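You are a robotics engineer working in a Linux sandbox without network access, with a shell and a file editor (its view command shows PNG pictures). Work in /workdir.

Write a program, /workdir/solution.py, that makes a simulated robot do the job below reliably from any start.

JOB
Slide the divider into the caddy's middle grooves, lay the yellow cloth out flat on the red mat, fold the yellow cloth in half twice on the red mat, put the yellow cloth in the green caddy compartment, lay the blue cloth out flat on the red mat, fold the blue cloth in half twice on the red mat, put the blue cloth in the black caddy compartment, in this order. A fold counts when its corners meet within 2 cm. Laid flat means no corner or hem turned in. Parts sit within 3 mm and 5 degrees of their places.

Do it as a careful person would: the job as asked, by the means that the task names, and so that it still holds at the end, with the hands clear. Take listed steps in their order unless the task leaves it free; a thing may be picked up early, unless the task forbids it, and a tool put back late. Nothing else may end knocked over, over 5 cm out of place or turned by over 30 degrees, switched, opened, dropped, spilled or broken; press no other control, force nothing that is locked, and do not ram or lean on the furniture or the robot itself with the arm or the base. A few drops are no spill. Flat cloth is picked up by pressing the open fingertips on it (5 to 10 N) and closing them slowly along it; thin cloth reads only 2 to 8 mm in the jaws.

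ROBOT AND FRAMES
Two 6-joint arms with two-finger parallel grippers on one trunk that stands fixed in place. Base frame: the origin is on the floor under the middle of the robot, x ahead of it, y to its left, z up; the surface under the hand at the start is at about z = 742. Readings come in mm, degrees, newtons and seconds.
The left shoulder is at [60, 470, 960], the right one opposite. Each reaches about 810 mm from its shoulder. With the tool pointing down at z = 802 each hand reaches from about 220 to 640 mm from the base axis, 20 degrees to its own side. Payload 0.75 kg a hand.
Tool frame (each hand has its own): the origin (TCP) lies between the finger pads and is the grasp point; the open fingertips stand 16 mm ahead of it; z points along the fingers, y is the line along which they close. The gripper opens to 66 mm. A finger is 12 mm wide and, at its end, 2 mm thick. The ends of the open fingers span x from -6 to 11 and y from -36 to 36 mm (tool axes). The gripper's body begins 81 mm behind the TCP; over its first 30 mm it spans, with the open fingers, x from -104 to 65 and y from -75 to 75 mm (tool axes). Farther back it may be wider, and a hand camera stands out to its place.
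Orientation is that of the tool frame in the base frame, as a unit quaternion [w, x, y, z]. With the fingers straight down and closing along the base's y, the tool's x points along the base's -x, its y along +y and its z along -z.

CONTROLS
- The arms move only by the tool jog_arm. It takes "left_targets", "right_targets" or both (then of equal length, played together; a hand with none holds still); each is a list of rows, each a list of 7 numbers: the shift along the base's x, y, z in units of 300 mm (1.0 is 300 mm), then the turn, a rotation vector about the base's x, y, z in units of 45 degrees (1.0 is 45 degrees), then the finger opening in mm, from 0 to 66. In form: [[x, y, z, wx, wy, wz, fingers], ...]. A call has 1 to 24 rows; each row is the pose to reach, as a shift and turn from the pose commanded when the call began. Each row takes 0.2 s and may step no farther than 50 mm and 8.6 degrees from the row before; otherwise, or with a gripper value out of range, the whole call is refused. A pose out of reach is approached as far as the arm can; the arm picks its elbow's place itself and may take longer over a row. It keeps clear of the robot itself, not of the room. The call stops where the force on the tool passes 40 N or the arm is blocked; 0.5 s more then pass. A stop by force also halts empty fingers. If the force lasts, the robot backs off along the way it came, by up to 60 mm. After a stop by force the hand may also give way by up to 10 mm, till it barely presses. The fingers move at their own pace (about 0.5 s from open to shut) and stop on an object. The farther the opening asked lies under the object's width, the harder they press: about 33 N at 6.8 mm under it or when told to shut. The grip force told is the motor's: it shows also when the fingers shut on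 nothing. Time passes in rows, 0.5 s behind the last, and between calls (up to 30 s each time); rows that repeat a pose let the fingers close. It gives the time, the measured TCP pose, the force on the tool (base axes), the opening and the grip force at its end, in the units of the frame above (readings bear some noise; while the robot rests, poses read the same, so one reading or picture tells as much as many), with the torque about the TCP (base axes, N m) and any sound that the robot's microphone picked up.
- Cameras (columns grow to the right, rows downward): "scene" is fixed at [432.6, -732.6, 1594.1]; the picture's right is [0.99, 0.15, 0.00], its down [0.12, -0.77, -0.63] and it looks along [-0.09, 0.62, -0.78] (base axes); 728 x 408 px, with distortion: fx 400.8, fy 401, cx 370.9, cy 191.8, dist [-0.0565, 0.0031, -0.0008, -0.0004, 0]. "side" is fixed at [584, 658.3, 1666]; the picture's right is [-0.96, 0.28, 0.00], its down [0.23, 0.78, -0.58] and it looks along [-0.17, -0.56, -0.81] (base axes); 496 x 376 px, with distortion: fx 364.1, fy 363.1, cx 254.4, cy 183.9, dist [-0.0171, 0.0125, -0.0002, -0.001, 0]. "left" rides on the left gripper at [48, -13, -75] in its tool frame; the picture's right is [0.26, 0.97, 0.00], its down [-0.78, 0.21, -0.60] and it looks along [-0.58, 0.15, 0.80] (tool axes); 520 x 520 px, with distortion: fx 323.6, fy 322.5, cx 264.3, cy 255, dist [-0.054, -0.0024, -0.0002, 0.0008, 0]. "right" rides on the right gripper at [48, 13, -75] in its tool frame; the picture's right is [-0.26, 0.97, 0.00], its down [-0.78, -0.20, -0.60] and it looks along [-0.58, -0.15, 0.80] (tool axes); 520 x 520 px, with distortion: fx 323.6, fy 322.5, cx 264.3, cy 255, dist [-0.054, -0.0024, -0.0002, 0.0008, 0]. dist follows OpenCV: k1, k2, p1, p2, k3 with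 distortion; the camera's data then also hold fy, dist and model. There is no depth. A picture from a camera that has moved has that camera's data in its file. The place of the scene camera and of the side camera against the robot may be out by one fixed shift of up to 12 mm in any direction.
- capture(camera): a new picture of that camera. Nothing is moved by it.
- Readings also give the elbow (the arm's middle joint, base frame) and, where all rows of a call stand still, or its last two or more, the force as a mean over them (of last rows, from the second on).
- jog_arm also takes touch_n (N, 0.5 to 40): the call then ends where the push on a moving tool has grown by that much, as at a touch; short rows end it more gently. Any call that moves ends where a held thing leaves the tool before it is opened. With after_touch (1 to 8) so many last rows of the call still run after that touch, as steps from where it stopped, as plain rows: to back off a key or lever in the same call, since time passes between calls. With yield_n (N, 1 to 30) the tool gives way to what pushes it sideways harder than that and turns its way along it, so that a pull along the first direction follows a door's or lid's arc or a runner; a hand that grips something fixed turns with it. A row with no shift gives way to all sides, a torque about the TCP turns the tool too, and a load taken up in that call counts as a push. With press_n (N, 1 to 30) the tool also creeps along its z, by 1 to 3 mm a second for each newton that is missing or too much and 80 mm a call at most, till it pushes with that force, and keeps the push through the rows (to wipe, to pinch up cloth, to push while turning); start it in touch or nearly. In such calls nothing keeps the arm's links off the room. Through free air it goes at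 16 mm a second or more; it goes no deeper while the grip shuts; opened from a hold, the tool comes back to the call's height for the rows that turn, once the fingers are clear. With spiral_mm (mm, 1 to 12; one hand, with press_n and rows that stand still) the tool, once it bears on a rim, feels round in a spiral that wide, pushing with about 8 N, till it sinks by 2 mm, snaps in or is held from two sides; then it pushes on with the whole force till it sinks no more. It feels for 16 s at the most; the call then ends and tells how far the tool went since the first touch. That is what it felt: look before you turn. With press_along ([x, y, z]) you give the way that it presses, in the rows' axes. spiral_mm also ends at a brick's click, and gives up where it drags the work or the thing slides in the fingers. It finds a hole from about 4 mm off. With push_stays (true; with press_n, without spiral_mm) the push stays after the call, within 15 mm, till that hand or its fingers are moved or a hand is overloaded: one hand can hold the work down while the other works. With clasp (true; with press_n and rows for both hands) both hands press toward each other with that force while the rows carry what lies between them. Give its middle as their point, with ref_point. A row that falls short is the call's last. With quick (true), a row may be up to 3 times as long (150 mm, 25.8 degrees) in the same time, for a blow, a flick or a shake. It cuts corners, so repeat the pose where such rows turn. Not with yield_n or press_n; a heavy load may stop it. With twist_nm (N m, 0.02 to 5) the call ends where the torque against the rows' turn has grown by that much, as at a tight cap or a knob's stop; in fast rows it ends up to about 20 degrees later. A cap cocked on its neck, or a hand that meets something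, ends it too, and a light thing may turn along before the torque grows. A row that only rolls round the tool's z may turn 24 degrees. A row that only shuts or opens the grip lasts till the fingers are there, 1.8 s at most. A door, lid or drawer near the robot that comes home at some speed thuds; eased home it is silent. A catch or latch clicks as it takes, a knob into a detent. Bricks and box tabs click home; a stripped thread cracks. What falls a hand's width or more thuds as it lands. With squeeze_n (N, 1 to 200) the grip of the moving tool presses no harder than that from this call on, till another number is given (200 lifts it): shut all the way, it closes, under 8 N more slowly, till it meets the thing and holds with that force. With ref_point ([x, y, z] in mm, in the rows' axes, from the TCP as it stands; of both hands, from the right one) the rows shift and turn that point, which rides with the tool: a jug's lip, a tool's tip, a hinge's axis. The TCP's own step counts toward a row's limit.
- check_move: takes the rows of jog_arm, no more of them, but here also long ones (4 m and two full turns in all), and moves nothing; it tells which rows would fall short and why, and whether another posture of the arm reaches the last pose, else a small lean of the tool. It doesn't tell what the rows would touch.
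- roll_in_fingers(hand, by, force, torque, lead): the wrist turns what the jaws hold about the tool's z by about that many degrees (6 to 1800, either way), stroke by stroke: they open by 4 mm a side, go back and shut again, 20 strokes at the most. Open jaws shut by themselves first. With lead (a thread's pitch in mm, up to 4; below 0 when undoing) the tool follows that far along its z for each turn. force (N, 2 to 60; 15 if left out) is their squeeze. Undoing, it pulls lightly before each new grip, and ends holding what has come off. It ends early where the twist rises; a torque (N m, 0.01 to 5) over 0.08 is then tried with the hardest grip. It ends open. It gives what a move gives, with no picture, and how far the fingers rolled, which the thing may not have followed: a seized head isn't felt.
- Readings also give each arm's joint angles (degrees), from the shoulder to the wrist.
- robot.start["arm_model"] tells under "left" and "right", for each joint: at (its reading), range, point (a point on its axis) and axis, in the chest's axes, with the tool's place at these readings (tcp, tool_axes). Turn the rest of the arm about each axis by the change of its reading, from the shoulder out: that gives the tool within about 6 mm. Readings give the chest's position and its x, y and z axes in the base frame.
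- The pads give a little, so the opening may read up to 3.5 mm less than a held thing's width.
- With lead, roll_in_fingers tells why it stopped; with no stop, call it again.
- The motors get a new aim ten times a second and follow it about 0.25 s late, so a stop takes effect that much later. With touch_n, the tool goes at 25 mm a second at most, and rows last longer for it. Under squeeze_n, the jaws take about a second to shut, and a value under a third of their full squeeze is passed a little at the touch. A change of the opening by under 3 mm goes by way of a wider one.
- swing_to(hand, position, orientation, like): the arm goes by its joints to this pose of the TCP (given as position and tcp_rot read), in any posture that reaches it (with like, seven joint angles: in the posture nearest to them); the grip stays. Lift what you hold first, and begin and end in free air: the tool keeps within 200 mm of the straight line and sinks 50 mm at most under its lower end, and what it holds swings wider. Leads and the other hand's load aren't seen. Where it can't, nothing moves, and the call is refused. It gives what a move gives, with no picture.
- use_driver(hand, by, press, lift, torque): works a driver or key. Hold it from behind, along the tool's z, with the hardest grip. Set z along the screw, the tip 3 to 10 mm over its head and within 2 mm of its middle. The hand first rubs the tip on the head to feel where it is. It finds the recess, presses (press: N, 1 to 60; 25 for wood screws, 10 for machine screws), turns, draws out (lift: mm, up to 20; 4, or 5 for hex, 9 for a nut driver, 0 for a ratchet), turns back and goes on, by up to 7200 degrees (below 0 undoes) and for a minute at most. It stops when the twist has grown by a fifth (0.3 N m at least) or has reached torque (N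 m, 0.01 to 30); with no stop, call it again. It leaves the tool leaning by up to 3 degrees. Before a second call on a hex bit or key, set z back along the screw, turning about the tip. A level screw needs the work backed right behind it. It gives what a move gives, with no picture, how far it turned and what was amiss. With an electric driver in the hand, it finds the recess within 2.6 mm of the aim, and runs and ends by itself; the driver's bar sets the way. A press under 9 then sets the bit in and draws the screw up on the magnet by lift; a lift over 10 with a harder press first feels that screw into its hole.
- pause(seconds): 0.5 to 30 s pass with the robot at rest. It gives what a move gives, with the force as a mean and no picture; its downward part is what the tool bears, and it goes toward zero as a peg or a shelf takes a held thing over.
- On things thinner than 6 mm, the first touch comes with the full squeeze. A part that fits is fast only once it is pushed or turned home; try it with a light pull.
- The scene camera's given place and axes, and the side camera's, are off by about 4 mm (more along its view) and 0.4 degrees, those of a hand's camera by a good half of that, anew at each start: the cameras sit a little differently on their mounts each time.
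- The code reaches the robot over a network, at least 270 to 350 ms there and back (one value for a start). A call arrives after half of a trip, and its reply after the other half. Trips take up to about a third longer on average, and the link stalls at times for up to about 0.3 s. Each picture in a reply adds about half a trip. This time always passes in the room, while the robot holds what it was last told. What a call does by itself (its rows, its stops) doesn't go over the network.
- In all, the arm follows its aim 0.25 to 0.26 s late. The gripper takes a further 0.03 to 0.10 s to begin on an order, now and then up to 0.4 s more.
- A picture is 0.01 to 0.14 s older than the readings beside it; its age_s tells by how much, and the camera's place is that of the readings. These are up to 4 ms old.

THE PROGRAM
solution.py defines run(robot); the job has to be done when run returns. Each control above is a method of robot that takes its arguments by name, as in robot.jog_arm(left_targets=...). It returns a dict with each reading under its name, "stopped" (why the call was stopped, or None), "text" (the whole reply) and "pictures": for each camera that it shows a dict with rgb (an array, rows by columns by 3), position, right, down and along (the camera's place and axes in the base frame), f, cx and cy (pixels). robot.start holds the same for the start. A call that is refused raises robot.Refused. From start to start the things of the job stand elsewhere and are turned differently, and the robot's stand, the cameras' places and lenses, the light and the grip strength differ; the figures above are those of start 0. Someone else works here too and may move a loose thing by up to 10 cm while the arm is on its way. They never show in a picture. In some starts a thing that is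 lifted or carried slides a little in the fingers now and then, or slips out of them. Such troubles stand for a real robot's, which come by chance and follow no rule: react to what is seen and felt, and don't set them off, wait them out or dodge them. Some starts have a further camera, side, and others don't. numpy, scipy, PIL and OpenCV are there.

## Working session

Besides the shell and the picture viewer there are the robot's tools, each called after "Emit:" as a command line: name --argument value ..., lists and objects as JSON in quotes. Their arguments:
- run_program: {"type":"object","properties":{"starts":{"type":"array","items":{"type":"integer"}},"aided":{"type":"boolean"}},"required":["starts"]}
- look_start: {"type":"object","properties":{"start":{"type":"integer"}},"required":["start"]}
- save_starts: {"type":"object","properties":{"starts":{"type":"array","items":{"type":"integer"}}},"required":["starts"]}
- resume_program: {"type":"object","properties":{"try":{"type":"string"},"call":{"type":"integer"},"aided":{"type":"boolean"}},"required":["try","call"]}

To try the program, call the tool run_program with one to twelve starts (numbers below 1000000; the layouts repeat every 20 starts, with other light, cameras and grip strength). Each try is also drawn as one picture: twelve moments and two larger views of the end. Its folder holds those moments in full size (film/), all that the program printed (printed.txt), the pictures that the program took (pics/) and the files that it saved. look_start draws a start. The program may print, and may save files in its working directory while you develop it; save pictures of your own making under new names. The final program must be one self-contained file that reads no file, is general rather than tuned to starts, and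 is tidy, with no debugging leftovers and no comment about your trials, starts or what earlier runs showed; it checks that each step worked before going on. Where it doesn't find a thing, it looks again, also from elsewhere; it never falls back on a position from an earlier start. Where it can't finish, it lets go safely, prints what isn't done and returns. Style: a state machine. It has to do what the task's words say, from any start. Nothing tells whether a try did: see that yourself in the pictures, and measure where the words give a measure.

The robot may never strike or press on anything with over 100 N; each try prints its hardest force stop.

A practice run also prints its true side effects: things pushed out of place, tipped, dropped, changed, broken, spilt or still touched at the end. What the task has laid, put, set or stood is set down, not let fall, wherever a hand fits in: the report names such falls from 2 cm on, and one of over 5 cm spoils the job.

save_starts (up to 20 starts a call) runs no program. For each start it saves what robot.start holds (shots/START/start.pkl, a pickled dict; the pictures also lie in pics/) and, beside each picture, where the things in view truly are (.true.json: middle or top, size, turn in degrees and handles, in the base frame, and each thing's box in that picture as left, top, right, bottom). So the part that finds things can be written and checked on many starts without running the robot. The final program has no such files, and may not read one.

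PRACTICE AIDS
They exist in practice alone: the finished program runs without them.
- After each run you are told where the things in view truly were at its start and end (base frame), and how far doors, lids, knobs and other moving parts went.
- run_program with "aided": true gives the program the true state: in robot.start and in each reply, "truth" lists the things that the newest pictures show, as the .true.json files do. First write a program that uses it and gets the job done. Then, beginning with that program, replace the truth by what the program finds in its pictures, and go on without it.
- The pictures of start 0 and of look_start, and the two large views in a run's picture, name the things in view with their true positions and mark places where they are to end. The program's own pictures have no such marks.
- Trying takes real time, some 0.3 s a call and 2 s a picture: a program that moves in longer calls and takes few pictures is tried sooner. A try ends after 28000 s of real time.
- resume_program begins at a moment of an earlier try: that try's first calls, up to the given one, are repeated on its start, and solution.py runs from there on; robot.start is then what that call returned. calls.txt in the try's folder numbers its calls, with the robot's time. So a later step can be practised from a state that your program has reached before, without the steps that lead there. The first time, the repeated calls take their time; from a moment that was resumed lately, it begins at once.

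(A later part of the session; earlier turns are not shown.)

View /workdir/pics/o.png

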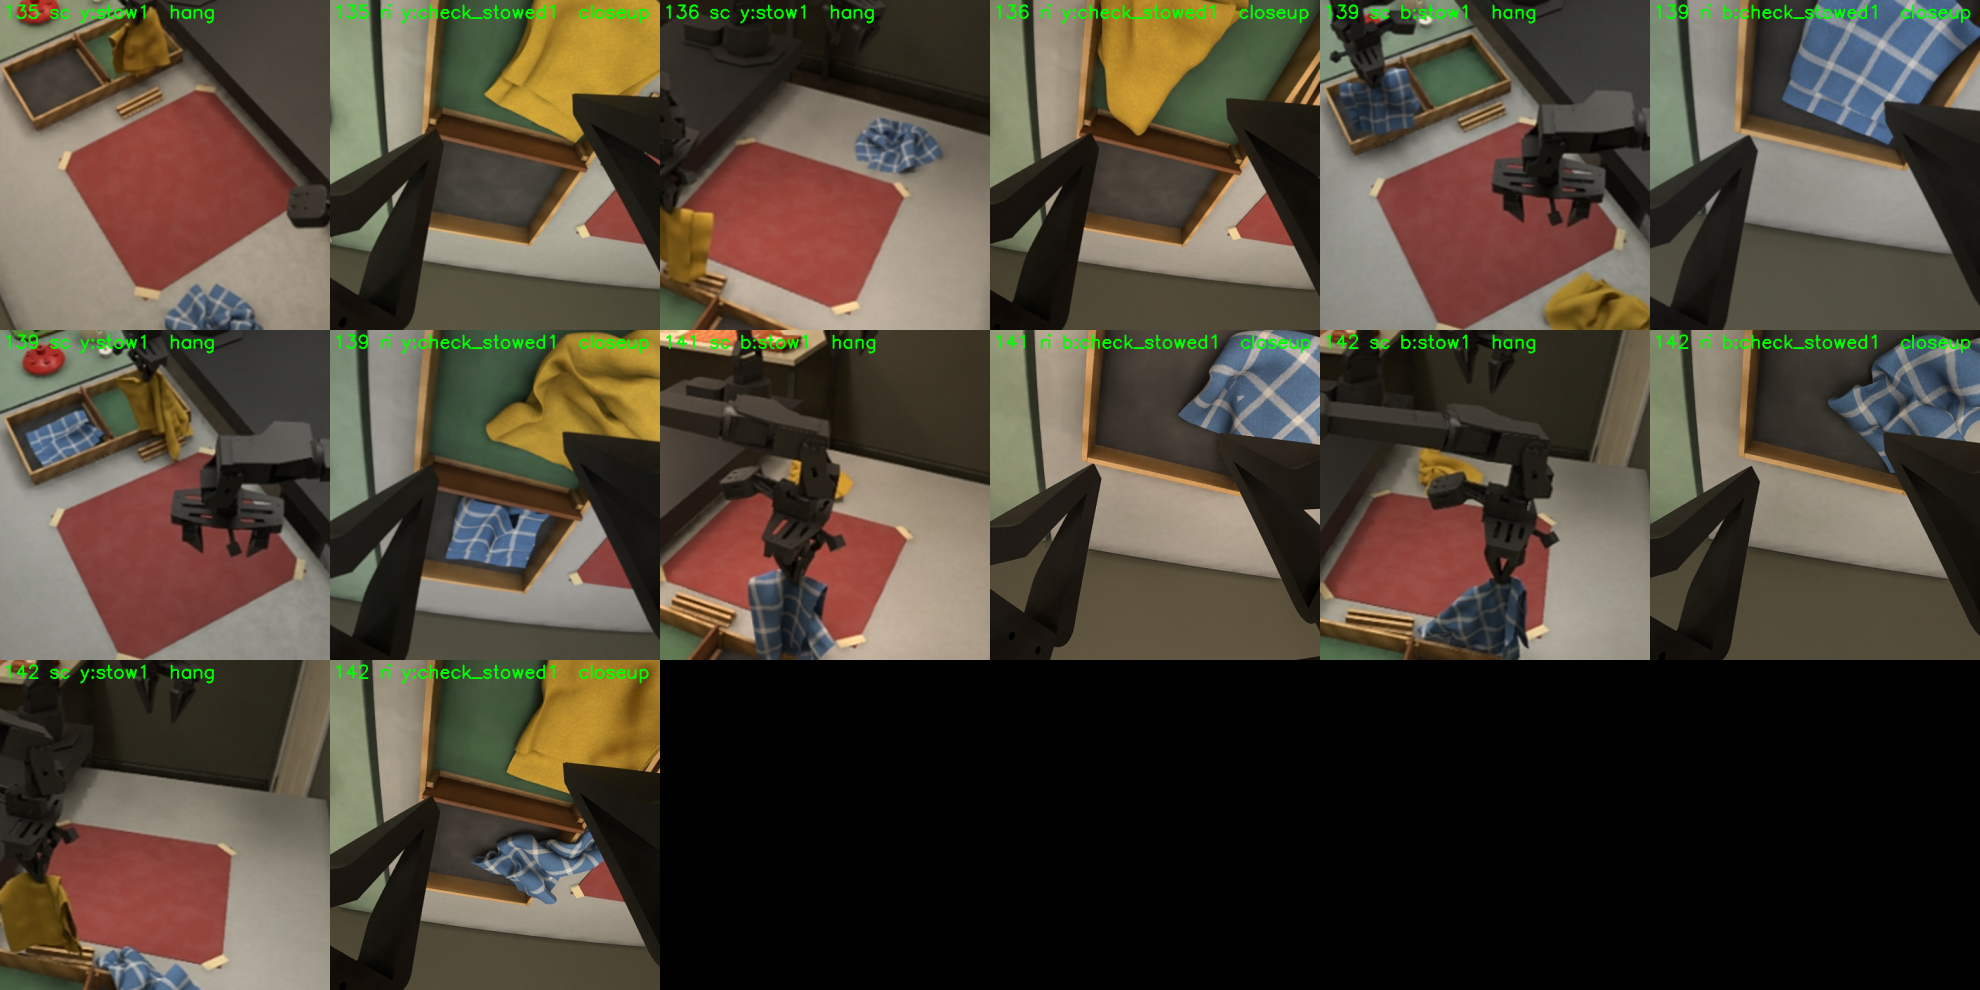

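```bash
cd /workdir; ls; ls src dev; wc -l src/*; cat src/e1_handling.py
```

```text
__pycache__
dev
pics
runs
shots
solution.py
src
start0
dev:
an1.py
an2.py
an3.py
an4.py
an5.py
an6.py
an7.py
base0.py
build.sh
cal.pkl
charts.py
charts2.py
cloth1.py
cloth2.py
common.py
corner_zoom.py
dv1.py
dv2.py
dv3.py
dv4.py
dv5.py
e1.py
e10.py
e11.py
e12.py
e13.py
e14.py
e15.py
e16.py
e17.py
e2.py
e3.py
e4.py
e5.py
e6.py
e7.py
e8.py
e9.py
ears.py
fake.py
fake_states.py
finger_left.npy
finger_right.npy
flat.py
flow.py
fm.py
fold1.py
fr1.py
hook.py
lib.py
lock
nb.py
pin1.py
pin2.py
show.py
src_v1
src_v2
src_v3
src_v4
t1.py
t10.py
t2.py
t3.py
t4.py
t5.py
t6.py
t7.py
t8.py
t9.py
tails.py
tools.py
watch.py
zoom.py

src:
a_geometry.py
b_view.py
c_arm.py
d1_cloth_sight.py
d2_wood_sight.py
e1_handling.py
e2_machine.py
e3_divider_job.py
f_cloth_job.py
g_job.py
   83 src/a_geometry.py
  228 src/b_view.py
  325 src/c_arm.py
  166 src/d1_cloth_sight.py
  135 src/d2_wood_sight.py
  193 src/e1_handling.py
   20 src/e2_machine.py
  186 src/e3_divider_job.py
  430 src/f_cloth_job.py
   59 src/g_job.py
 1825 total


# ---------------------------------------------------------------- pinching and laying cloth

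CLOTH = 296.0
PINCH = 48.0


def pinch_at(rig, hand, xy, closing, opening, turn_by=0.0, z=MAT_Z):
    """The pose for a pinch there that leaves the wrist room to turn by so much, or None."""
    arm = rig.arms[hand]
    liked = arm.radial(xy) - np.clip(turn_by / 2, -70, 70)
    off = wrap(heading(closing) + 90 - liked, 180)
    for yaw in (liked + off, liked + off - math.copysign(180, off)):
        pose = arm.leaning(at(xy, z + 1), yaw, level=True, grip=opening)
        if pose and arm.within_turn(xy, yaw) == yaw and (
                not rig.holds(OTHER[hand]) or rig.clearance({hand: pose}) > 5):
            return pose
    return None


def tilted(pose, way, degrees):
    """The pose with the fingertip on that side lower than the other."""
    closing = unit(pose.matrix[:2, 1])
    return pose.but(lean=pose.lean - degrees * closing * np.sign(closing @ way)).with_tip_at(pose.tip)


def edge_pinch(rig, hand, edge, inward, bite, tilt, turn_by=0.0):
    """A pinch with one fingertip on the mat, which takes all the layers at an edge, or None."""
    opening = bite + 13
    pose = pinch_at(rig, hand, edge + inward * (bite - opening / 2), inward, opening, turn_by)
    return pose and tilted(pose, -inward, tilt)


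def corner_pinch(rig, hand, corner, closing, opening, turn_by, depth=12.0):
    """A pinch so deep inside a corner, along a hem or the diagonal, as near to a direction as the arm can do it."""
    angle = math.radians(np.clip(corner.angle, 20, 170))
    choices = [(corner.tip + corner.inward * depth * min(1 / math.sin(angle / 2), 2.0), corner.inward)]
    for k, hem in enumerate(corner.edges):
        inside = left_of(hem) * (1 - 2 * k)
        choices.append((corner.tip + depth * inside + hem * (depth + np.clip(depth / math.tan(angle), 0, 18)), hem))
    poses = (pinch_at(rig, hand, outer + way * opening / 2, way, opening, turn_by)
             for outer, way in sorted(choices, key=lambda choice: -abs(choice[1] @ closing)))
    return next((pose for pose in poses if pose is not None), None)


def viewing(pose):
    """The pose drawn back so that its camera sees the place of the pinch."""
    return pose.but(by=pose.matrix @ [25, 0, -115])


def inward_lean(gap):
    """How far the fingertips of two hands lean toward each other to keep the grippers apart."""
    return float(np.clip((V['apart'] - gap) / 4, 0, 25))


def crease_pinches(rig, left_spot, right_spot, opening):
    """Pinches across a line at two of its points, or None."""
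    poses = {}
    lean = inward_lean(length(left_spot - right_spot))
    for hand, spot, other in (("left", left_spot, right_spot), ("right", right_spot, left_spot)):
        arm, inward = rig.arms[hand], unit(other - spot)
        tip = at(spot, MAT_Z + 1)
        pose = Pose(tip, heading(inward) + (180 if lean else 0), lean * inward, opening).with_tip_at(tip)
        extra = arm.least_lean(arm.read_of(pose), inward, 38 - lean)
        if extra is None:
            return None
        total = lean + extra + min(extra, 2)
        poses[hand] = pose.but(lean=total * inward).with_tip_at(tip + at(inward, 0.3) * min(total, 5))
    return poses


def touch_down(rig, poses):
    """Set the fingertips on the cloth, making up for the arm's lag on the last stretch."""
    if rig.move({hand: pose.but(by=22 * UP) for hand, pose in poses.items()}, step=36):
        return False
    misses = {hand: (pose.tip - rig.pose(hand).tip) * [1, 1, 0] for hand, pose in poses.items()}
    if max(map(length, misses.values())) > 16:
        return False
    for share in (0.7, 0.3, 0):
        if rig.move({hand: pose.but(by=UP + share * misses[hand]) for hand, pose in poses.items()}, step=12):
            return False
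        poses = {hand: pose for hand, pose in poses.items() if rig.pose(hand).tip[2] > pose.tip[2] + 7}
        if not poses:
            break
    return True


def pressed_lag(rig, hand, shift):
    """By how much pressing fingertips stay behind in a shift: only the turn of the whole arm lags."""
    sideways = toward(rig.arms[hand].radial(rig.pose(hand).position) + 90)
    return 14 * sideways * np.clip(sideways @ shift / 6, -1, 1)


def sweep(rig, spots, *legs):
    """Press the fingertips on the cloth and slide them, by one shift after the other."""
    poses = {}
    for hand, spot in spots.items():
        stops = np.cumsum([spot] + [shifts[hand] for shifts in legs], axis=0)
        outermost = max(stops, key=lambda xy: length(xy - rig.arms[hand].shoulder[:2]))
        pose = rig.arms[hand].leaning(at(outermost, MAT_Z + 1), -SIDE[hand] * 60, grip=3.0)
        if pose is None:
            return
        poses[hand] = pose.with_tip_at(at(spot, MAT_Z + 1))
    if rig.move({hand: pose.but(by=70 * UP) for hand, pose in poses.items()}) or not touch_down(rig, poses):
        return
    for shifts in legs:
        count = math.ceil(max(map(length, shifts.values())) / 9)
        rows = {}
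        for hand, shift in shifts.items():
            lag = pressed_lag(rig, hand, shift)
            rows[hand] = [rig.read(hand)] * 3 + [rig.read(hand).but(by=at(shift * k / count + lag * min(k / 2, 1), 0))
                                                 for k in range(1, count + 1)]
        rig.jog(rows, press_n=4, press_along=[0, 0, -1])
    rig.move({hand: rig.pose(hand).but(by=70 * UP) for hand in poses})


V = dict(apart=176, strip=10, inset=4, scoop=False, comb=True)


def pinch(rig, poses, shifts=None, press=7):
    """Press the open fingertips on the cloth and close them, shifting meanwhile. Gives whether all hold it."""
    if not touch_down(rig, poses):
        return False
    rows = {}
    for hand, pose in poses.items():
        shift = (shifts or {}).get(hand, np.zeros(2))
        lag = pressed_lag(rig, hand, shift)
        rows[hand] = [rig.read(hand).but(grip=pose.grip * (1 - share), by=at(share * shift + min(3 * share, 1) * lag, 0))
                      for share in np.r_[np.zeros(6), np.arange(1, 7) / 6, 1, 1]]
    rig.jog(rows, press_n=press, press_along=[0, 0, -1], squeeze_n=40)
    for _ in range(2):
        if any(rig.opening(hand) > 7 for hand in poses):
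            rig.jog({hand: [rig.read(hand)] * 2 for hand in poses}, press_n=7, press_along=[0, 0, -1])
    slack = [hand for hand in poses if rig.squeeze(hand) < 15 and rig.opening(hand) > 0.6]
    if slack:
        rig.jog({hand: [rig.read(hand).but(grip=grip) for grip in (rig.opening(hand) + 1.5, 0, 0)] for hand in slack})
    return all(map(rig.holds, poses))


def unpinch(rig, shifts, opening):
    """Open the fingers while they press and slide, which draws the pinched ridge flat, and lift them."""
    shares = (0, 0, 0.2, 0.4, 0.6, 0.8, 1, 1)
    rig.jog({hand: [rig.read(hand).but(grip=opening * share, by=at(shift * share, 0)) for share in shares]
             for hand, shift in shifts.items()}, press_n=6, press_along=[0, 0, -1])
    rig.move({hand: rig.pose(hand).but(by=50 * UP) for hand in shifts})


def lay(rig, end, chord, span, hang, travel, tilt=0.0):
    """Let the cloth hang between both hands, and lay it down by drawing it along to an end.

    The line from the right hand to the left turns to the heading chord. A travel above zero goes
    to the left of that line. The hem lands on a gentle slope, so that it trails. Gives whether
    both hands still hold.
    """
    now = {hand: rig.pose(hand) for hand in HANDS}
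    line = (now["left"].tip - now["right"].tip)[:2]
    middle = now["right"].tip[:2] + line / 2
    turn_by = wrap(chord - heading(line))
    path = travel * toward(chord + 90)
    start = end - path

    def pose(hand, spot, height, turned, gap, tilted):
        arm, across = rig.arms[hand], SIDE[hand] * toward(heading(line) + turned * turn_by)
        tip = at(spot + across * gap / 2, MAT_Z + height)
        yaw = arm.within_turn(tip, now[hand].yaw + turned * turn_by)
        back = tilted * tilt * (path @ toward(arm.radial(tip)) < 0) * unit(path)
        return Pose(tip, yaw, -inward_lean(gap) * across - back, 0).with_tip_at(tip)

    rise = [(middle, 100, 0.1, min(length(line), span) - 6, 0), ((middle + start) / 2, hang + 60, 0.7, span - 8, 0),
            (start, hang + 35, 1, span - 6, 0)]
    landed = 1 - (hang - 50) / abs(travel)
    fall = [(start + share * path, height, 1, span - 4, share) for share, height in ((landed, hang - 40), (1, 11))]
    for stations, step, rest in ((rise, 40, 2), (fall, 20 + hang / 18, 0)):
        stopped = rig.move({hand: [pose(hand, *station) for station in stations] for hand in HANDS}, step, rest)
        if stopped or not all(map(rig.holds, HANDS)):
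            return False
    return True


def let_go(rig, hands, opening, z=MAT_Z + 4, away=(0.0, 0.0), outward=0.0):
    """Bring the fingertips down to a height, open them, and draw them out of the cloth."""
    ways = {}
    for hand in hands:
        now = rig.pose(hand)
        upright = now.but(lean=(0, 0)) if now.tip[2] > z + 60 else now
        down = upright.with_tip_at(at(now.tip, min(z, now.tip[2])))
        aside = at(np.add(away, (0, SIDE[hand] * outward)), 0)
        ways[hand] = [down, down.but(grip=opening), down.but(grip=opening),
                      down.but(grip=opening, by=aside - (20 - outward / 2) * down.matrix[:, 2]),
                      down.but(grip=opening, by=aside + 30 * UP - 45 * down.matrix[:, 2])]
    if ways:
        rig.move(ways, step=36)
```

```bash
cd /workdir; cat src/f_cloth_job.py
```

```text
# ---------------------------------------------------------------- the work on one cloth

PINCH_TRIES = ((0.3, 7), (1.3, 10), (-1.0, 10))


def lookout(rig, mat, hand, x=10, y=205, z=1025, yaw=127):
    """A pose high on the hand's own side of the mat, its camera looking inward."""
    side = SIDE[hand]
    return rig.arms[hand].leaning(at(mat.world([x, y * side]), z), mat.yaw - yaw * side, grip=OPEN)


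class ClothJob(Machine):
    FIRST = "inspect"
    LIMITS = dict(inspect=70, search=5, fetch=5, take_any=16, draw_out=40, take_tail=44, take_neighbour=24, smooth=18,
                  comb=20, unroll=16, pull=16, fold_once=8, check_once=8, fold_twice=7, check_twice=10, stow=6, check_stowed=4)

    def __init__(self, rig, mat, caddy, colour, side):
        self.rig, self.mat, self.caddy, self.colour, self.side = rig, mat, caddy, colour, side
        self.views, self.chart = [], None
        self.missed = []
        self.holder, self.last, self.smoothed, self.slid = None, None, 0, 0
        self.cornered, self.drawn, self.combed, self.halved = False, 0, False, None
        self.lies = {}
        self.lane = mat.origin[1] / 2

    @property
    def compartment(self):
        return self.caddy.world([self.side * Caddy.COMPARTMENT, 0])

    # -- looking

    def see(self, poses, fixed=False):
        for hand in poses:
            self.rig.untangle(hand)
        self.rig.move(poses)
        self.views = [self.rig.look(hand, self.mat) for hand in poses]
        self.views += [self.rig.look(camera) for camera in self.rig.fixed if fixed]
        self.chart = Chart(self.mat, self.colour, self.views)
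        return self.chart.area > 3000

    def see_mat(self):
        return self.see({hand: lookout(self.rig, self.mat, hand) for hand in HANDS})

    def see_packet(self):
        place = Frame([395, self.lane], self.mat.yaw)
        return self.see({hand: lookout(self.rig, place, hand, 0, 150, 930, 90) for hand in HANDS})

    def is_on_mat(self):
        return (np.abs(self.mat.local(self.chart.outline()[0])) < MAT_HALF + 3).all()

    def is_flat(self):
        quad = Quad(self.chart)
        return (self.is_on_mat() and quad.free > 0.85 and quad.sides.min() > CLOTH - 11
                and self.chart.area > 0.965 * CLOTH ** 2 and quad.missing.max() < 9 and quad.ragged < 9)

    def best_corner(self, hand, cost, reach=38):
        def total(corner):
            return corner.doubt + cost(corner) + 1.5 * sum(length(corner.tip - tip) < 25 for tip in self.missed)

        corners = [corner for corner in self.chart.corners(reach)
                   if corner_pinch(self.rig, hand, corner, corner.inward, OPEN, 0) is not None]
        return min(corners, key=total, default=None)

    def near_corners(self):
        """The two ends of the hem nearest to the robot, if the cloth lies mostly open."""
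        if self.chart.area < 0.56 * CLOTH ** 2:
            return None
        corners = self.chart.corners()
        ends = {hand: min(corners, key=lambda corner: length(corner.tip - spot) + 4 * corner.doubt)
                for hand, spot in zip(HANDS, Quad(self.chart).corners)}
        return ends if 215 < length(ends["left"].tip - ends["right"].tip) < CLOTH + 20 else None

    # -- taking hold

    def take(self, corners, closings, opening, turn_by, depth):
        """Pinch corners, aiming again from just above them. Gives whether all are held."""
        rig, hands = self.rig, list(corners)

        def aim(hand, attempt):
            corner = corners[hand]
            closing = closings[hand] if attempt < 2 else left_of(closings[hand]) + closings[hand]
            pose = corner_pinch(rig, hand, corner, closing, opening, turn_by, depth + 5 * attempt)
            if pose and length(pose.lean) > 8:
                return corner_pinch(rig, hand, corner, closing, opening, turn_by, depth + 5 * attempt + 4) or pose
            return pose

        for attempt, (tilt, press) in enumerate(PINCH_TRIES):
            aims = {hand: aim(hand, attempt) for hand in corners}
            if None in aims.values() or rig.move({hand: viewing(pose) for hand, pose in aims.items()}):
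                break
            closer = Chart(self.mat, self.colour, self.views + [rig.look(hand, self.mat) for hand in corners])
            if closer.area < 3000:
                break
            for hand, corner in corners.items():
                again = min(closer.corners(corner.reach), default=corner,
                            key=lambda other: length(other.tip - corner.tip) + 4 * other.doubt)
                corners[hand] = again if length(again.tip - corner.tip) < (40 if attempt else 25) else corner
            if any(np.linalg.norm(closer.outline()[0] - corner.tip, axis=1).min() > 15 for corner in corners.values()):
                break
            aims = {hand: aim(hand, attempt) or pose for hand, pose in aims.items()}
            self.lies.update({hand: heading(corner.inward) - aims[hand].yaw for hand, corner in corners.items()})
            if pinch(rig, {hand: tilted(pose, toward(rig.arms[hand].radial(pose.tip)), tilt)
                           for hand, pose in aims.items()}, press=press):
                self.missed = []
                return True
            corners = {hand: corner for hand, corner in corners.items() if not rig.holds(hand)}
            unpinch(rig, dict.fromkeys(corners, np.zeros(2)), opening)
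        self.missed += [corner.tip for corner in corners.values()]
        let_go(rig, [hand for hand in hands if rig.holds(hand)], opening)
        return False

    def take_along_hem(self, hand, corner, opening, turn_by, depth):
        longer = max(corner.runs, key=lambda end: length(end - corner.tip))
        return self.take({hand: corner}, {hand: unit(longer - corner.tip)}, opening, turn_by, depth)

    def start_again(self):
        let_go(self.rig, [hand for hand in HANDS if self.rig.arms[hand].grip == 0], OPEN, MAT_Z + 18)
        return "inspect"

    def held_gap(self):
        return length(self.rig.pose("left").tip - self.rig.pose("right").tip)

    # -- states

    def inspect(self):
        if not (self.see_mat() and self.is_on_mat()):
            self.views += [self.rig.look(camera) for camera in self.rig.fixed]
            rough = Chart(self.mat, self.colour, self.views)
            x, y = self.mat.local(rough.middle) if rough.area > 3000 else (30, 320)
            self.chart = rough
            if y > 150:
                self.see({"left": lookout(self.rig, self.mat, "left", x - 20, y + 60, 1025, 90)}, fixed=True)
            if self.chart.area < 3000:
                return "search"
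        last, self.last = self.last, None
        if self.is_flat():
            return "fold_once"
        if self.near_corners() is None:
            return "take_any"
        if last == "smooth":
            return "unroll"
        if last == "unroll" and self.chart.area > 0.88 * CLOTH ** 2:
            return "pull"
        if last == "pull" and self.chart.area > 0.93 * CLOTH ** 2 and self.slid < 2:
            return "unroll"
        return "smooth" if self.smoothed < 3 else "take_any"

    def search(self):
        """Look for the cloth farther off, on both sides."""
        rig = self.rig
        x, y = 90 * toward(135 * self.visits["search"]) + [0, 340]
        if self.see({"left": lookout(rig, self.mat, "left", x, y, 1060, 70)}, fixed=True):
            return "fetch"
        caddy, self.views = see_caddy(rig, self.mat, self.caddy, self.visits["search"] - 1)
        self.caddy = caddy or self.caddy
        self.chart = Chart(self.caddy, self.colour, self.views, Caddy.FLOOR + 3)
        return "fetch" if self.chart.area > 3000 else "inspect"

    def fetch(self):
        """Pinch the cloth wherever there is room for the fingers, and bring it to the middle of the mat."""
        rig, chart = self.rig, self.chart
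        spots = chart.mat.world(np.argwhere(chart.mask) + chart.LOW)
        local = np.abs(self.caddy.local(spots))
        room = np.minimum(np.abs((Caddy.HALF - local).min(axis=1)), np.where(local[:, 1] < 140, local[:, 0], 99))
        depth = ndimage.distance_transform_edt(chart.mask)[chart.mask]
        spot = spots[np.argmax(np.minimum(depth, 45) - 3 * np.maximum(45 - room, 0) - spots[:, 0] / 50)]
        hand = "left" if self.mat.local(spot)[1] > 0 else "right"
        pose = pinch_at(rig, hand, spot, toward(rig.arms[hand].radial(spot) + 90), PINCH + 8, z=Caddy.FLOOR + 4)
        if pose and not rig.move({hand: pose.but(by=120 * UP)}) and pinch(rig, {hand: pose}, press=9):
            far, near = self.mat.world([20, -SIDE[hand] * 20]), self.mat.world([-60, SIDE[hand] * 70])
            rig.move({hand: [Pose(at(xy, z), pose.yaw, grip=0) for xy, z in
                             ((spot, 1080), (far, 1080), (far, 950), (near, 790))]}, step=36)
        return self.start_again()

    def take_any(self):
        """Take the corner that looks most like a true one, lying flat."""
        self.holder = "left" if self.mat.local(self.chart.middle)[1] > 30 else "right"

        def cost(corner):
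            return length(corner.tip - self.mat.origin) / 200 - min(max(length(end - corner.tip) for end in corner.runs), 100) / 100

        corner = self.best_corner(self.holder, cost, 17)
        if corner is None:
            return "fetch"
        self.smoothed, self.drawn, self.cornered = 0, 0, False
        self.note = (self.mat.local(corner.tip).round().tolist(), round(corner.doubt, 1))
        turn_by = wrap(heading(np.subtract(*self.trail())) - heading(corner.inward))
        return "draw_out" if self.take_along_hem(self.holder, corner, PINCH, turn_by, 12) else "inspect"

    def trail(self):
        """Where the holding hand begins and ends when it draws the cloth out."""
        side, y = SIDE[self.holder], 0.6 * self.mat.origin[1]
        return np.array([265, y - side * 170]), np.array([620, y + side * 130])

    def draw_out(self):
        """Let the cloth hang from one hand and draw it over the mat, so that a corner trails behind."""
        rig, hand, (start, end) = self.rig, self.holder, self.trail()
        now, radial = rig.pose(hand), rig.arms[hand].radial((start + end) / 2)
        yaw = heading(start - end) - self.lies[hand] + (0, 30, -30)[self.drawn % 3]
        yaw = radial + np.clip(wrap(yaw - radial), -140, 140)
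        hang = 400 if self.cornered or self.drawn % 2 == 0 else 300
        here = now.tip[:2]
        way = [Pose(at(here, 980), now.yaw, grip=0), Pose(at((here + start) / 2, 1215), yaw, grip=0),
               Pose(at(start, 1215), yaw, grip=0)]
        fall = [Pose(at(start + share * (end - start), MAT_Z + height), yaw, grip=0)
                for share, height in ((0.1, hang + 18), (0.75, 0.6 * hang), (1, 108))]
        self.drawn, self.combed = self.drawn + 1, False
        if rig.move({hand: way}, rest=3) or rig.move({hand: fall}, step=32) or not rig.holds(hand):
            return self.start_again()
        return "take_tail"

    def tail(self):
        """The point of the cloth that lies farthest from the holding hand, and the way to it."""
        points, anchor = self.chart.outline()[0], self.rig.pose(self.holder).tip[:2]
        end = points[np.linalg.norm(points - anchor, axis=1).argmax()]
        return end, end - anchor

    def take_tail(self):
        """Take the trailing corner if it lies flat. Held by two opposite corners, the cloth is laid as a triangle."""
        rig, hand, anchor = self.rig, OTHER[self.holder], self.rig.pose(self.holder).tip[:2]
        spot = np.array([0.62, 0.38]) @ self.trail()

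        def cost(corner):
            hem = min(length(run - corner.tip) for run in corner.runs)
            return (length(self.tail()[1]) - length(corner.tip - anchor)) / 15 + max(70 - hem, 0) / 30

        for distance in (350, 300):
            if not self.see({hand: rig.arms[hand].aiming(at(spot, MAT_Z), -SIDE[hand] * 130, 8, distance)}, fixed=True):
                return self.start_again()
            spot = self.tail()[0]
            if self.views[0].inside(self.views[0].project(at(spot, MAT_Z)), 45).all():
                break
        corner, farthest = self.best_corner(hand, cost), length(self.tail()[1])
        self.note = corner and (round(corner.doubt, 1), round(cost(corner), 1), round(farthest))
        if corner is None or corner.doubt + cost(corner) > 1.6 + 0.25 * self.drawn or len(self.missed) > 1:
            if V['comb'] and not self.combed and not self.missed:
                return "comb"
            self.missed = []
            return "draw_out" if self.drawn < 6 else self.start_again()
        nearer = min(corner.edges, key=lambda edge: edge[0])
        if not self.take({hand: corner}, {hand: nearer}, PINCH, -SIDE[hand] * 100, 14):
            return "take_tail"
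        opposite = self.cornered or farthest > 295
        if opposite and not lay(rig, np.array([282, self.mat.origin[1] + 20]), 90, self.held_gap() + 10, 205, 320):
            return self.start_again()
        let_go(rig, [self.holder], OPEN, MAT_Z + (4 if opposite else 20))
        self.holder, self.cornered, self.drawn = hand, True, 0
        return "take_neighbour" if opposite else "draw_out"

    def comb(self):
        """Stroke the tail outward, which turns a corner that lies folded on top of it back out."""
        hand, (end, way) = OTHER[self.holder], self.tail()
        self.combed = True
        sweep(self.rig, {hand: end - 55 * unit(way)}, {hand: min(105, (end[0] - 275) / max(-unit(way)[0], 0.1) + 55) * unit(way)})
        return "take_tail" if self.rig.holds(self.holder) else self.start_again()

    def take_neighbour(self):
        """Take the trailing tip, which is a corner next to the held one, and lay the cloth open."""
        hand, anchor = OTHER[self.holder], self.rig.pose(self.holder).tip[:2]
        if not self.see({hand: lookout(self.rig, self.mat, hand, 30, 130, 1010, 110)}, fixed=True):
            return self.start_again()

        def outer_hem(corner):
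            return max(corner.runs, key=lambda end: unit(end - corner.tip) @ unit(corner.tip - anchor)) - corner.tip

        def cost(corner):
            fits = corner.tip[0] - anchor[0] > 150 and 200 < length(corner.tip - anchor) < CLOTH + 10
            return (length(outer_hem(corner)) < 90) * 0.7 + (not fits) * 9 - (corner.tip[0] - anchor[0] - 200) / 100

        corner = self.best_corner(hand, cost)
        if corner is None or corner.doubt + cost(corner) > 2.7 or len(self.missed) > 2:
            self.missed = []
            return "draw_out"
        turn_by = wrap(90 - heading(SIDE[hand] * (corner.tip - anchor)))
        if not (self.take({hand: corner}, {hand: unit(outer_hem(corner))}, PINCH, turn_by, 14)
                if length(outer_hem(corner)) >= 90 else self.take_along_hem(hand, corner, PINCH, turn_by, 14)):
            return "take_neighbour"
        span = np.clip(self.held_gap(), CLOTH - 2 * PINCH + 20, CLOTH - 24)
        lay(self.rig, np.array([598, self.lane]), 90, span, 255, -345)
        self.last = "open"
        return self.start_again()

    def smooth(self):
        """Lift the cloth by its near hem and draw it flat."""
        corners = self.near_corners()
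        hem = corners["left"].tip - corners["right"].tip
        self.smoothed += 1
        if not self.take(corners, dict.fromkeys(HANDS, left_of(unit(hem))), PINCH, wrap(90 - heading(hem)), 12):
            return "inspect"
        if not lay(self.rig, np.array([284, self.lane]), 90, self.held_gap() + 6, 240, 330):
            return self.start_again()
        let_go(self.rig, HANDS, PINCH + 12)
        self.last, self.slid = "smooth", 0
        return "inspect"

    def shortfall(self):
        """By how much the cloth is shorter than it should be from its near hem to its far one."""
        quad = Quad(self.chart)
        lines = np.linspace(quad.corners[0], quad.corners[1], 31)[1:-1]
        steps = np.arange(-40, 360)[:, None] * unit(quad.middles[2] - quad.middles[0])
        return CLOTH - min(self.chart.covers(start + steps).sum() for start in lines[1:-1])

    def slide_by_side(self, side, distance):
        """Slide the cloth by two of its corners, outward over the side between them."""
        shape = Folded(self.chart)
        outward = -shape.inwards[side]
        along = left_of(outward)
        ends = [(shape.tips[side] + 22 * along - 15 * outward, distance * outward - 8 * along),
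                (shape.tips[(side + 1) % 4] - 22 * along - 15 * outward, distance * outward + 8 * along)]
        ends.sort(key=lambda end: -end[0][1])
        sweep(self.rig, *({hand: end[k] for hand, end in zip(HANDS, ends)} for k in (0, 1)))

    def unroll(self):
        """Slide the cloth away from its tucked hem, which clings to the mat and rolls out."""
        room = 640 - self.chart.outline()[0][:, 0].max()
        self.slide_by_side(2, max(min(2 * self.shortfall() + 10, room), 20))
        self.last, self.slid = "unroll", self.slid + 1
        return "inspect"

    def pull(self):
        """Slide the cloth back, which draws the last wrinkles out."""
        reaches = self.chart.outline()[0][:, 0]
        wanted = max(2 * self.shortfall() + 10, reaches.max() - self.mat.origin[0] - MAT_HALF[0] + 30)
        self.slide_by_side(0, max(min(wanted, reaches.min() - 265), 20))
        self.last = "pull"
        return "inspect"

    def pinch_line(self, aim):
        """Pinch the ends of a line with both hands, aiming again from just above. Gives whether both hold."""
        rig, poses = self.rig, aim(self.chart)
        if poses is None or rig.move({hand: [pose.but(by=at((0, SIDE[hand] * max(0, 130 - SIDE[hand] * pose.tip[1])), 150)),
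                                             pose.but(by=100 * UP)] for hand, pose in poses.items()}):
            return False
        views = [rig.look(hand, self.mat) for hand in HANDS]
        if Chart(self.mat, self.colour, views).has_left(self.chart):
            return False
        poses = aim(Chart(self.mat, self.colour, self.views + views)) or poses
        for tilt, press in PINCH_TRIES:
            empty = {hand: pose if pose.grip != PINCH else tilted(pose, toward(rig.arms[hand].radial(pose.tip)), tilt)
                     for hand, pose in poses.items() if not rig.holds(hand)}
            shifts = {hand: unit(pose.lean) * (pose.grip / 2 + 2) * (pose.grip != PINCH) for hand, pose in empty.items()}
            if pinch(rig, empty, shifts, press):
                return True
            unpinch(rig, {hand: -0.9 * shifts[hand] for hand in empty if not rig.holds(hand)}, PINCH)
        return False

    def fold_once(self):
        """Lift the cloth by the ends of its middle line, and lay the hanging halves down together."""
        rig = self.rig

        def aim(chart):
            _, right, _, left = Quad(chart).middles
            inward = unit(left - right)
            off = -V['strip'] / 2 * left_of(inward)
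            return crease_pinches(rig, left + off - 12 * inward, right + off + 12 * inward, PINCH)

        if not (self.pinch_line(aim) and lay(rig, np.array([430, 80]), 0, self.held_gap() + 18, 124, 185, 20)):
            return self.start_again()
        let_go(rig, HANDS, 22, MAT_Z + 11, (0, 14))
        return "check_once"

    def check_once(self):
        if not self.see_mat():
            return "inspect"
        self.halved = Folded(self.chart)
        return "fold_twice" if self.halved.sides[::2].max() < 168 and self.halved.sides[1::2].min() > 275 else "inspect"

    def fold_twice(self):
        """Lift the halved cloth by its crease and by the hem of its lower layer, and lay it down as before."""
        rig = self.rig

        def aim(chart):
            _, hem, _, crease = Folded(chart).middles
            inward = unit(crease - hem)
            poses = crease_pinches(rig, crease - 6 * inward, hem + (26 if V['scoop'] else V['inset']) * inward, PINCH)
            if poses and V['scoop']:
                tip = at(hem + 6 * inward, MAT_Z + 3)
                poses["right"] = Pose(tip, heading(inward) - 90, 9 * inward, 38).with_tip_at(tip)
            return poses

        if not (self.pinch_line(aim) and lay(rig, np.array([320, self.lane]), 90, self.held_gap() + 8, 124, 175, 15)):
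            return self.start_again()
        let_go(rig, HANDS, 36 if V['scoop'] else 22, MAT_Z + 12, (-14, 0))
        return "check_twice"

    def check_twice(self):
        if not self.see_packet():
            return "inspect"
        return "stow" if Folded(self.chart).sides.max() < 178 and self.chart.area < 27000 else "inspect"

    def stow(self):
        """Lift the packet by the middle of its last crease, and lay it into the compartment."""
        rig, shape = self.rig, Folded(self.chart)
        rig.move({"left": lookout(rig, self.mat, "left")})
        self.caddy = see_caddy(rig, self.mat, self.caddy)[0] or self.caddy
        edge, inward, way = shape.middles[0], shape.inwards[0], toward(-90 + wrap(self.caddy.yaw, 180))
        turn_by = wrap(heading(way) - heading(-inward))
        pose = edge_pinch(rig, "right", edge, inward, 36, 7, turn_by)
        if pose is None or rig.move({"right": viewing(pose)}):
            return "inspect"
        if Chart(self.mat, self.colour, [rig.look("right", self.mat)]).has_left(self.chart):
            return "check_twice"
        if not pinch(rig, {"right": pose}, {"right": inward * (pose.grip / 2 + 4)}):
            let_go(rig, ["right"], PINCH)
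            return "check_twice"
        now = rig.pose("right")

        def station(along, height, tilt=0):
            tip = at(self.compartment + along * way, Caddy.FLOOR + height)
            return Pose(tip, now.yaw + turn_by, -tilt * way, 0).with_tip_at(tip)

        rig.move({"right": [now.but(by=at(inward * 25, 90), lean=(0, 0)), now.but(by=at(inward * 50, 190), lean=(0, 0)),
                            station(-120, 190)]}, step=34, rest=2)
        if rig.holds("right"):
            rig.move({"right": [station(-120, 145), station(-65, 122), station(0, 60, 10), station(40, 24, 20),
                                station(56, 14, 20)]}, step=22)
        let_go(rig, ["right"], 26, Caddy.FLOOR + 12 if rig.holds("right") else np.inf, 8 * way)
        return "check_stowed"

    def check_stowed(self):
        rig = self.rig
        rig.move({"right": rig.pose("right").but(by=60 * UP, grip=OPEN)})
        rig.move({"right": rig.arms["right"].aiming(at(self.compartment - [0, 25], Caddy.FLOOR), 90, -2, 380)})
        self.views = [rig.look("right")]
        self.chart = Chart(self.caddy, self.colour, self.views, Caddy.FLOOR + 4)
        if self.chart.area < 3000:
            return "inspect"
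        return "done" if Folded(self.chart).sides.max() < 175 and self.chart.area > 17000 else "fetch"
```

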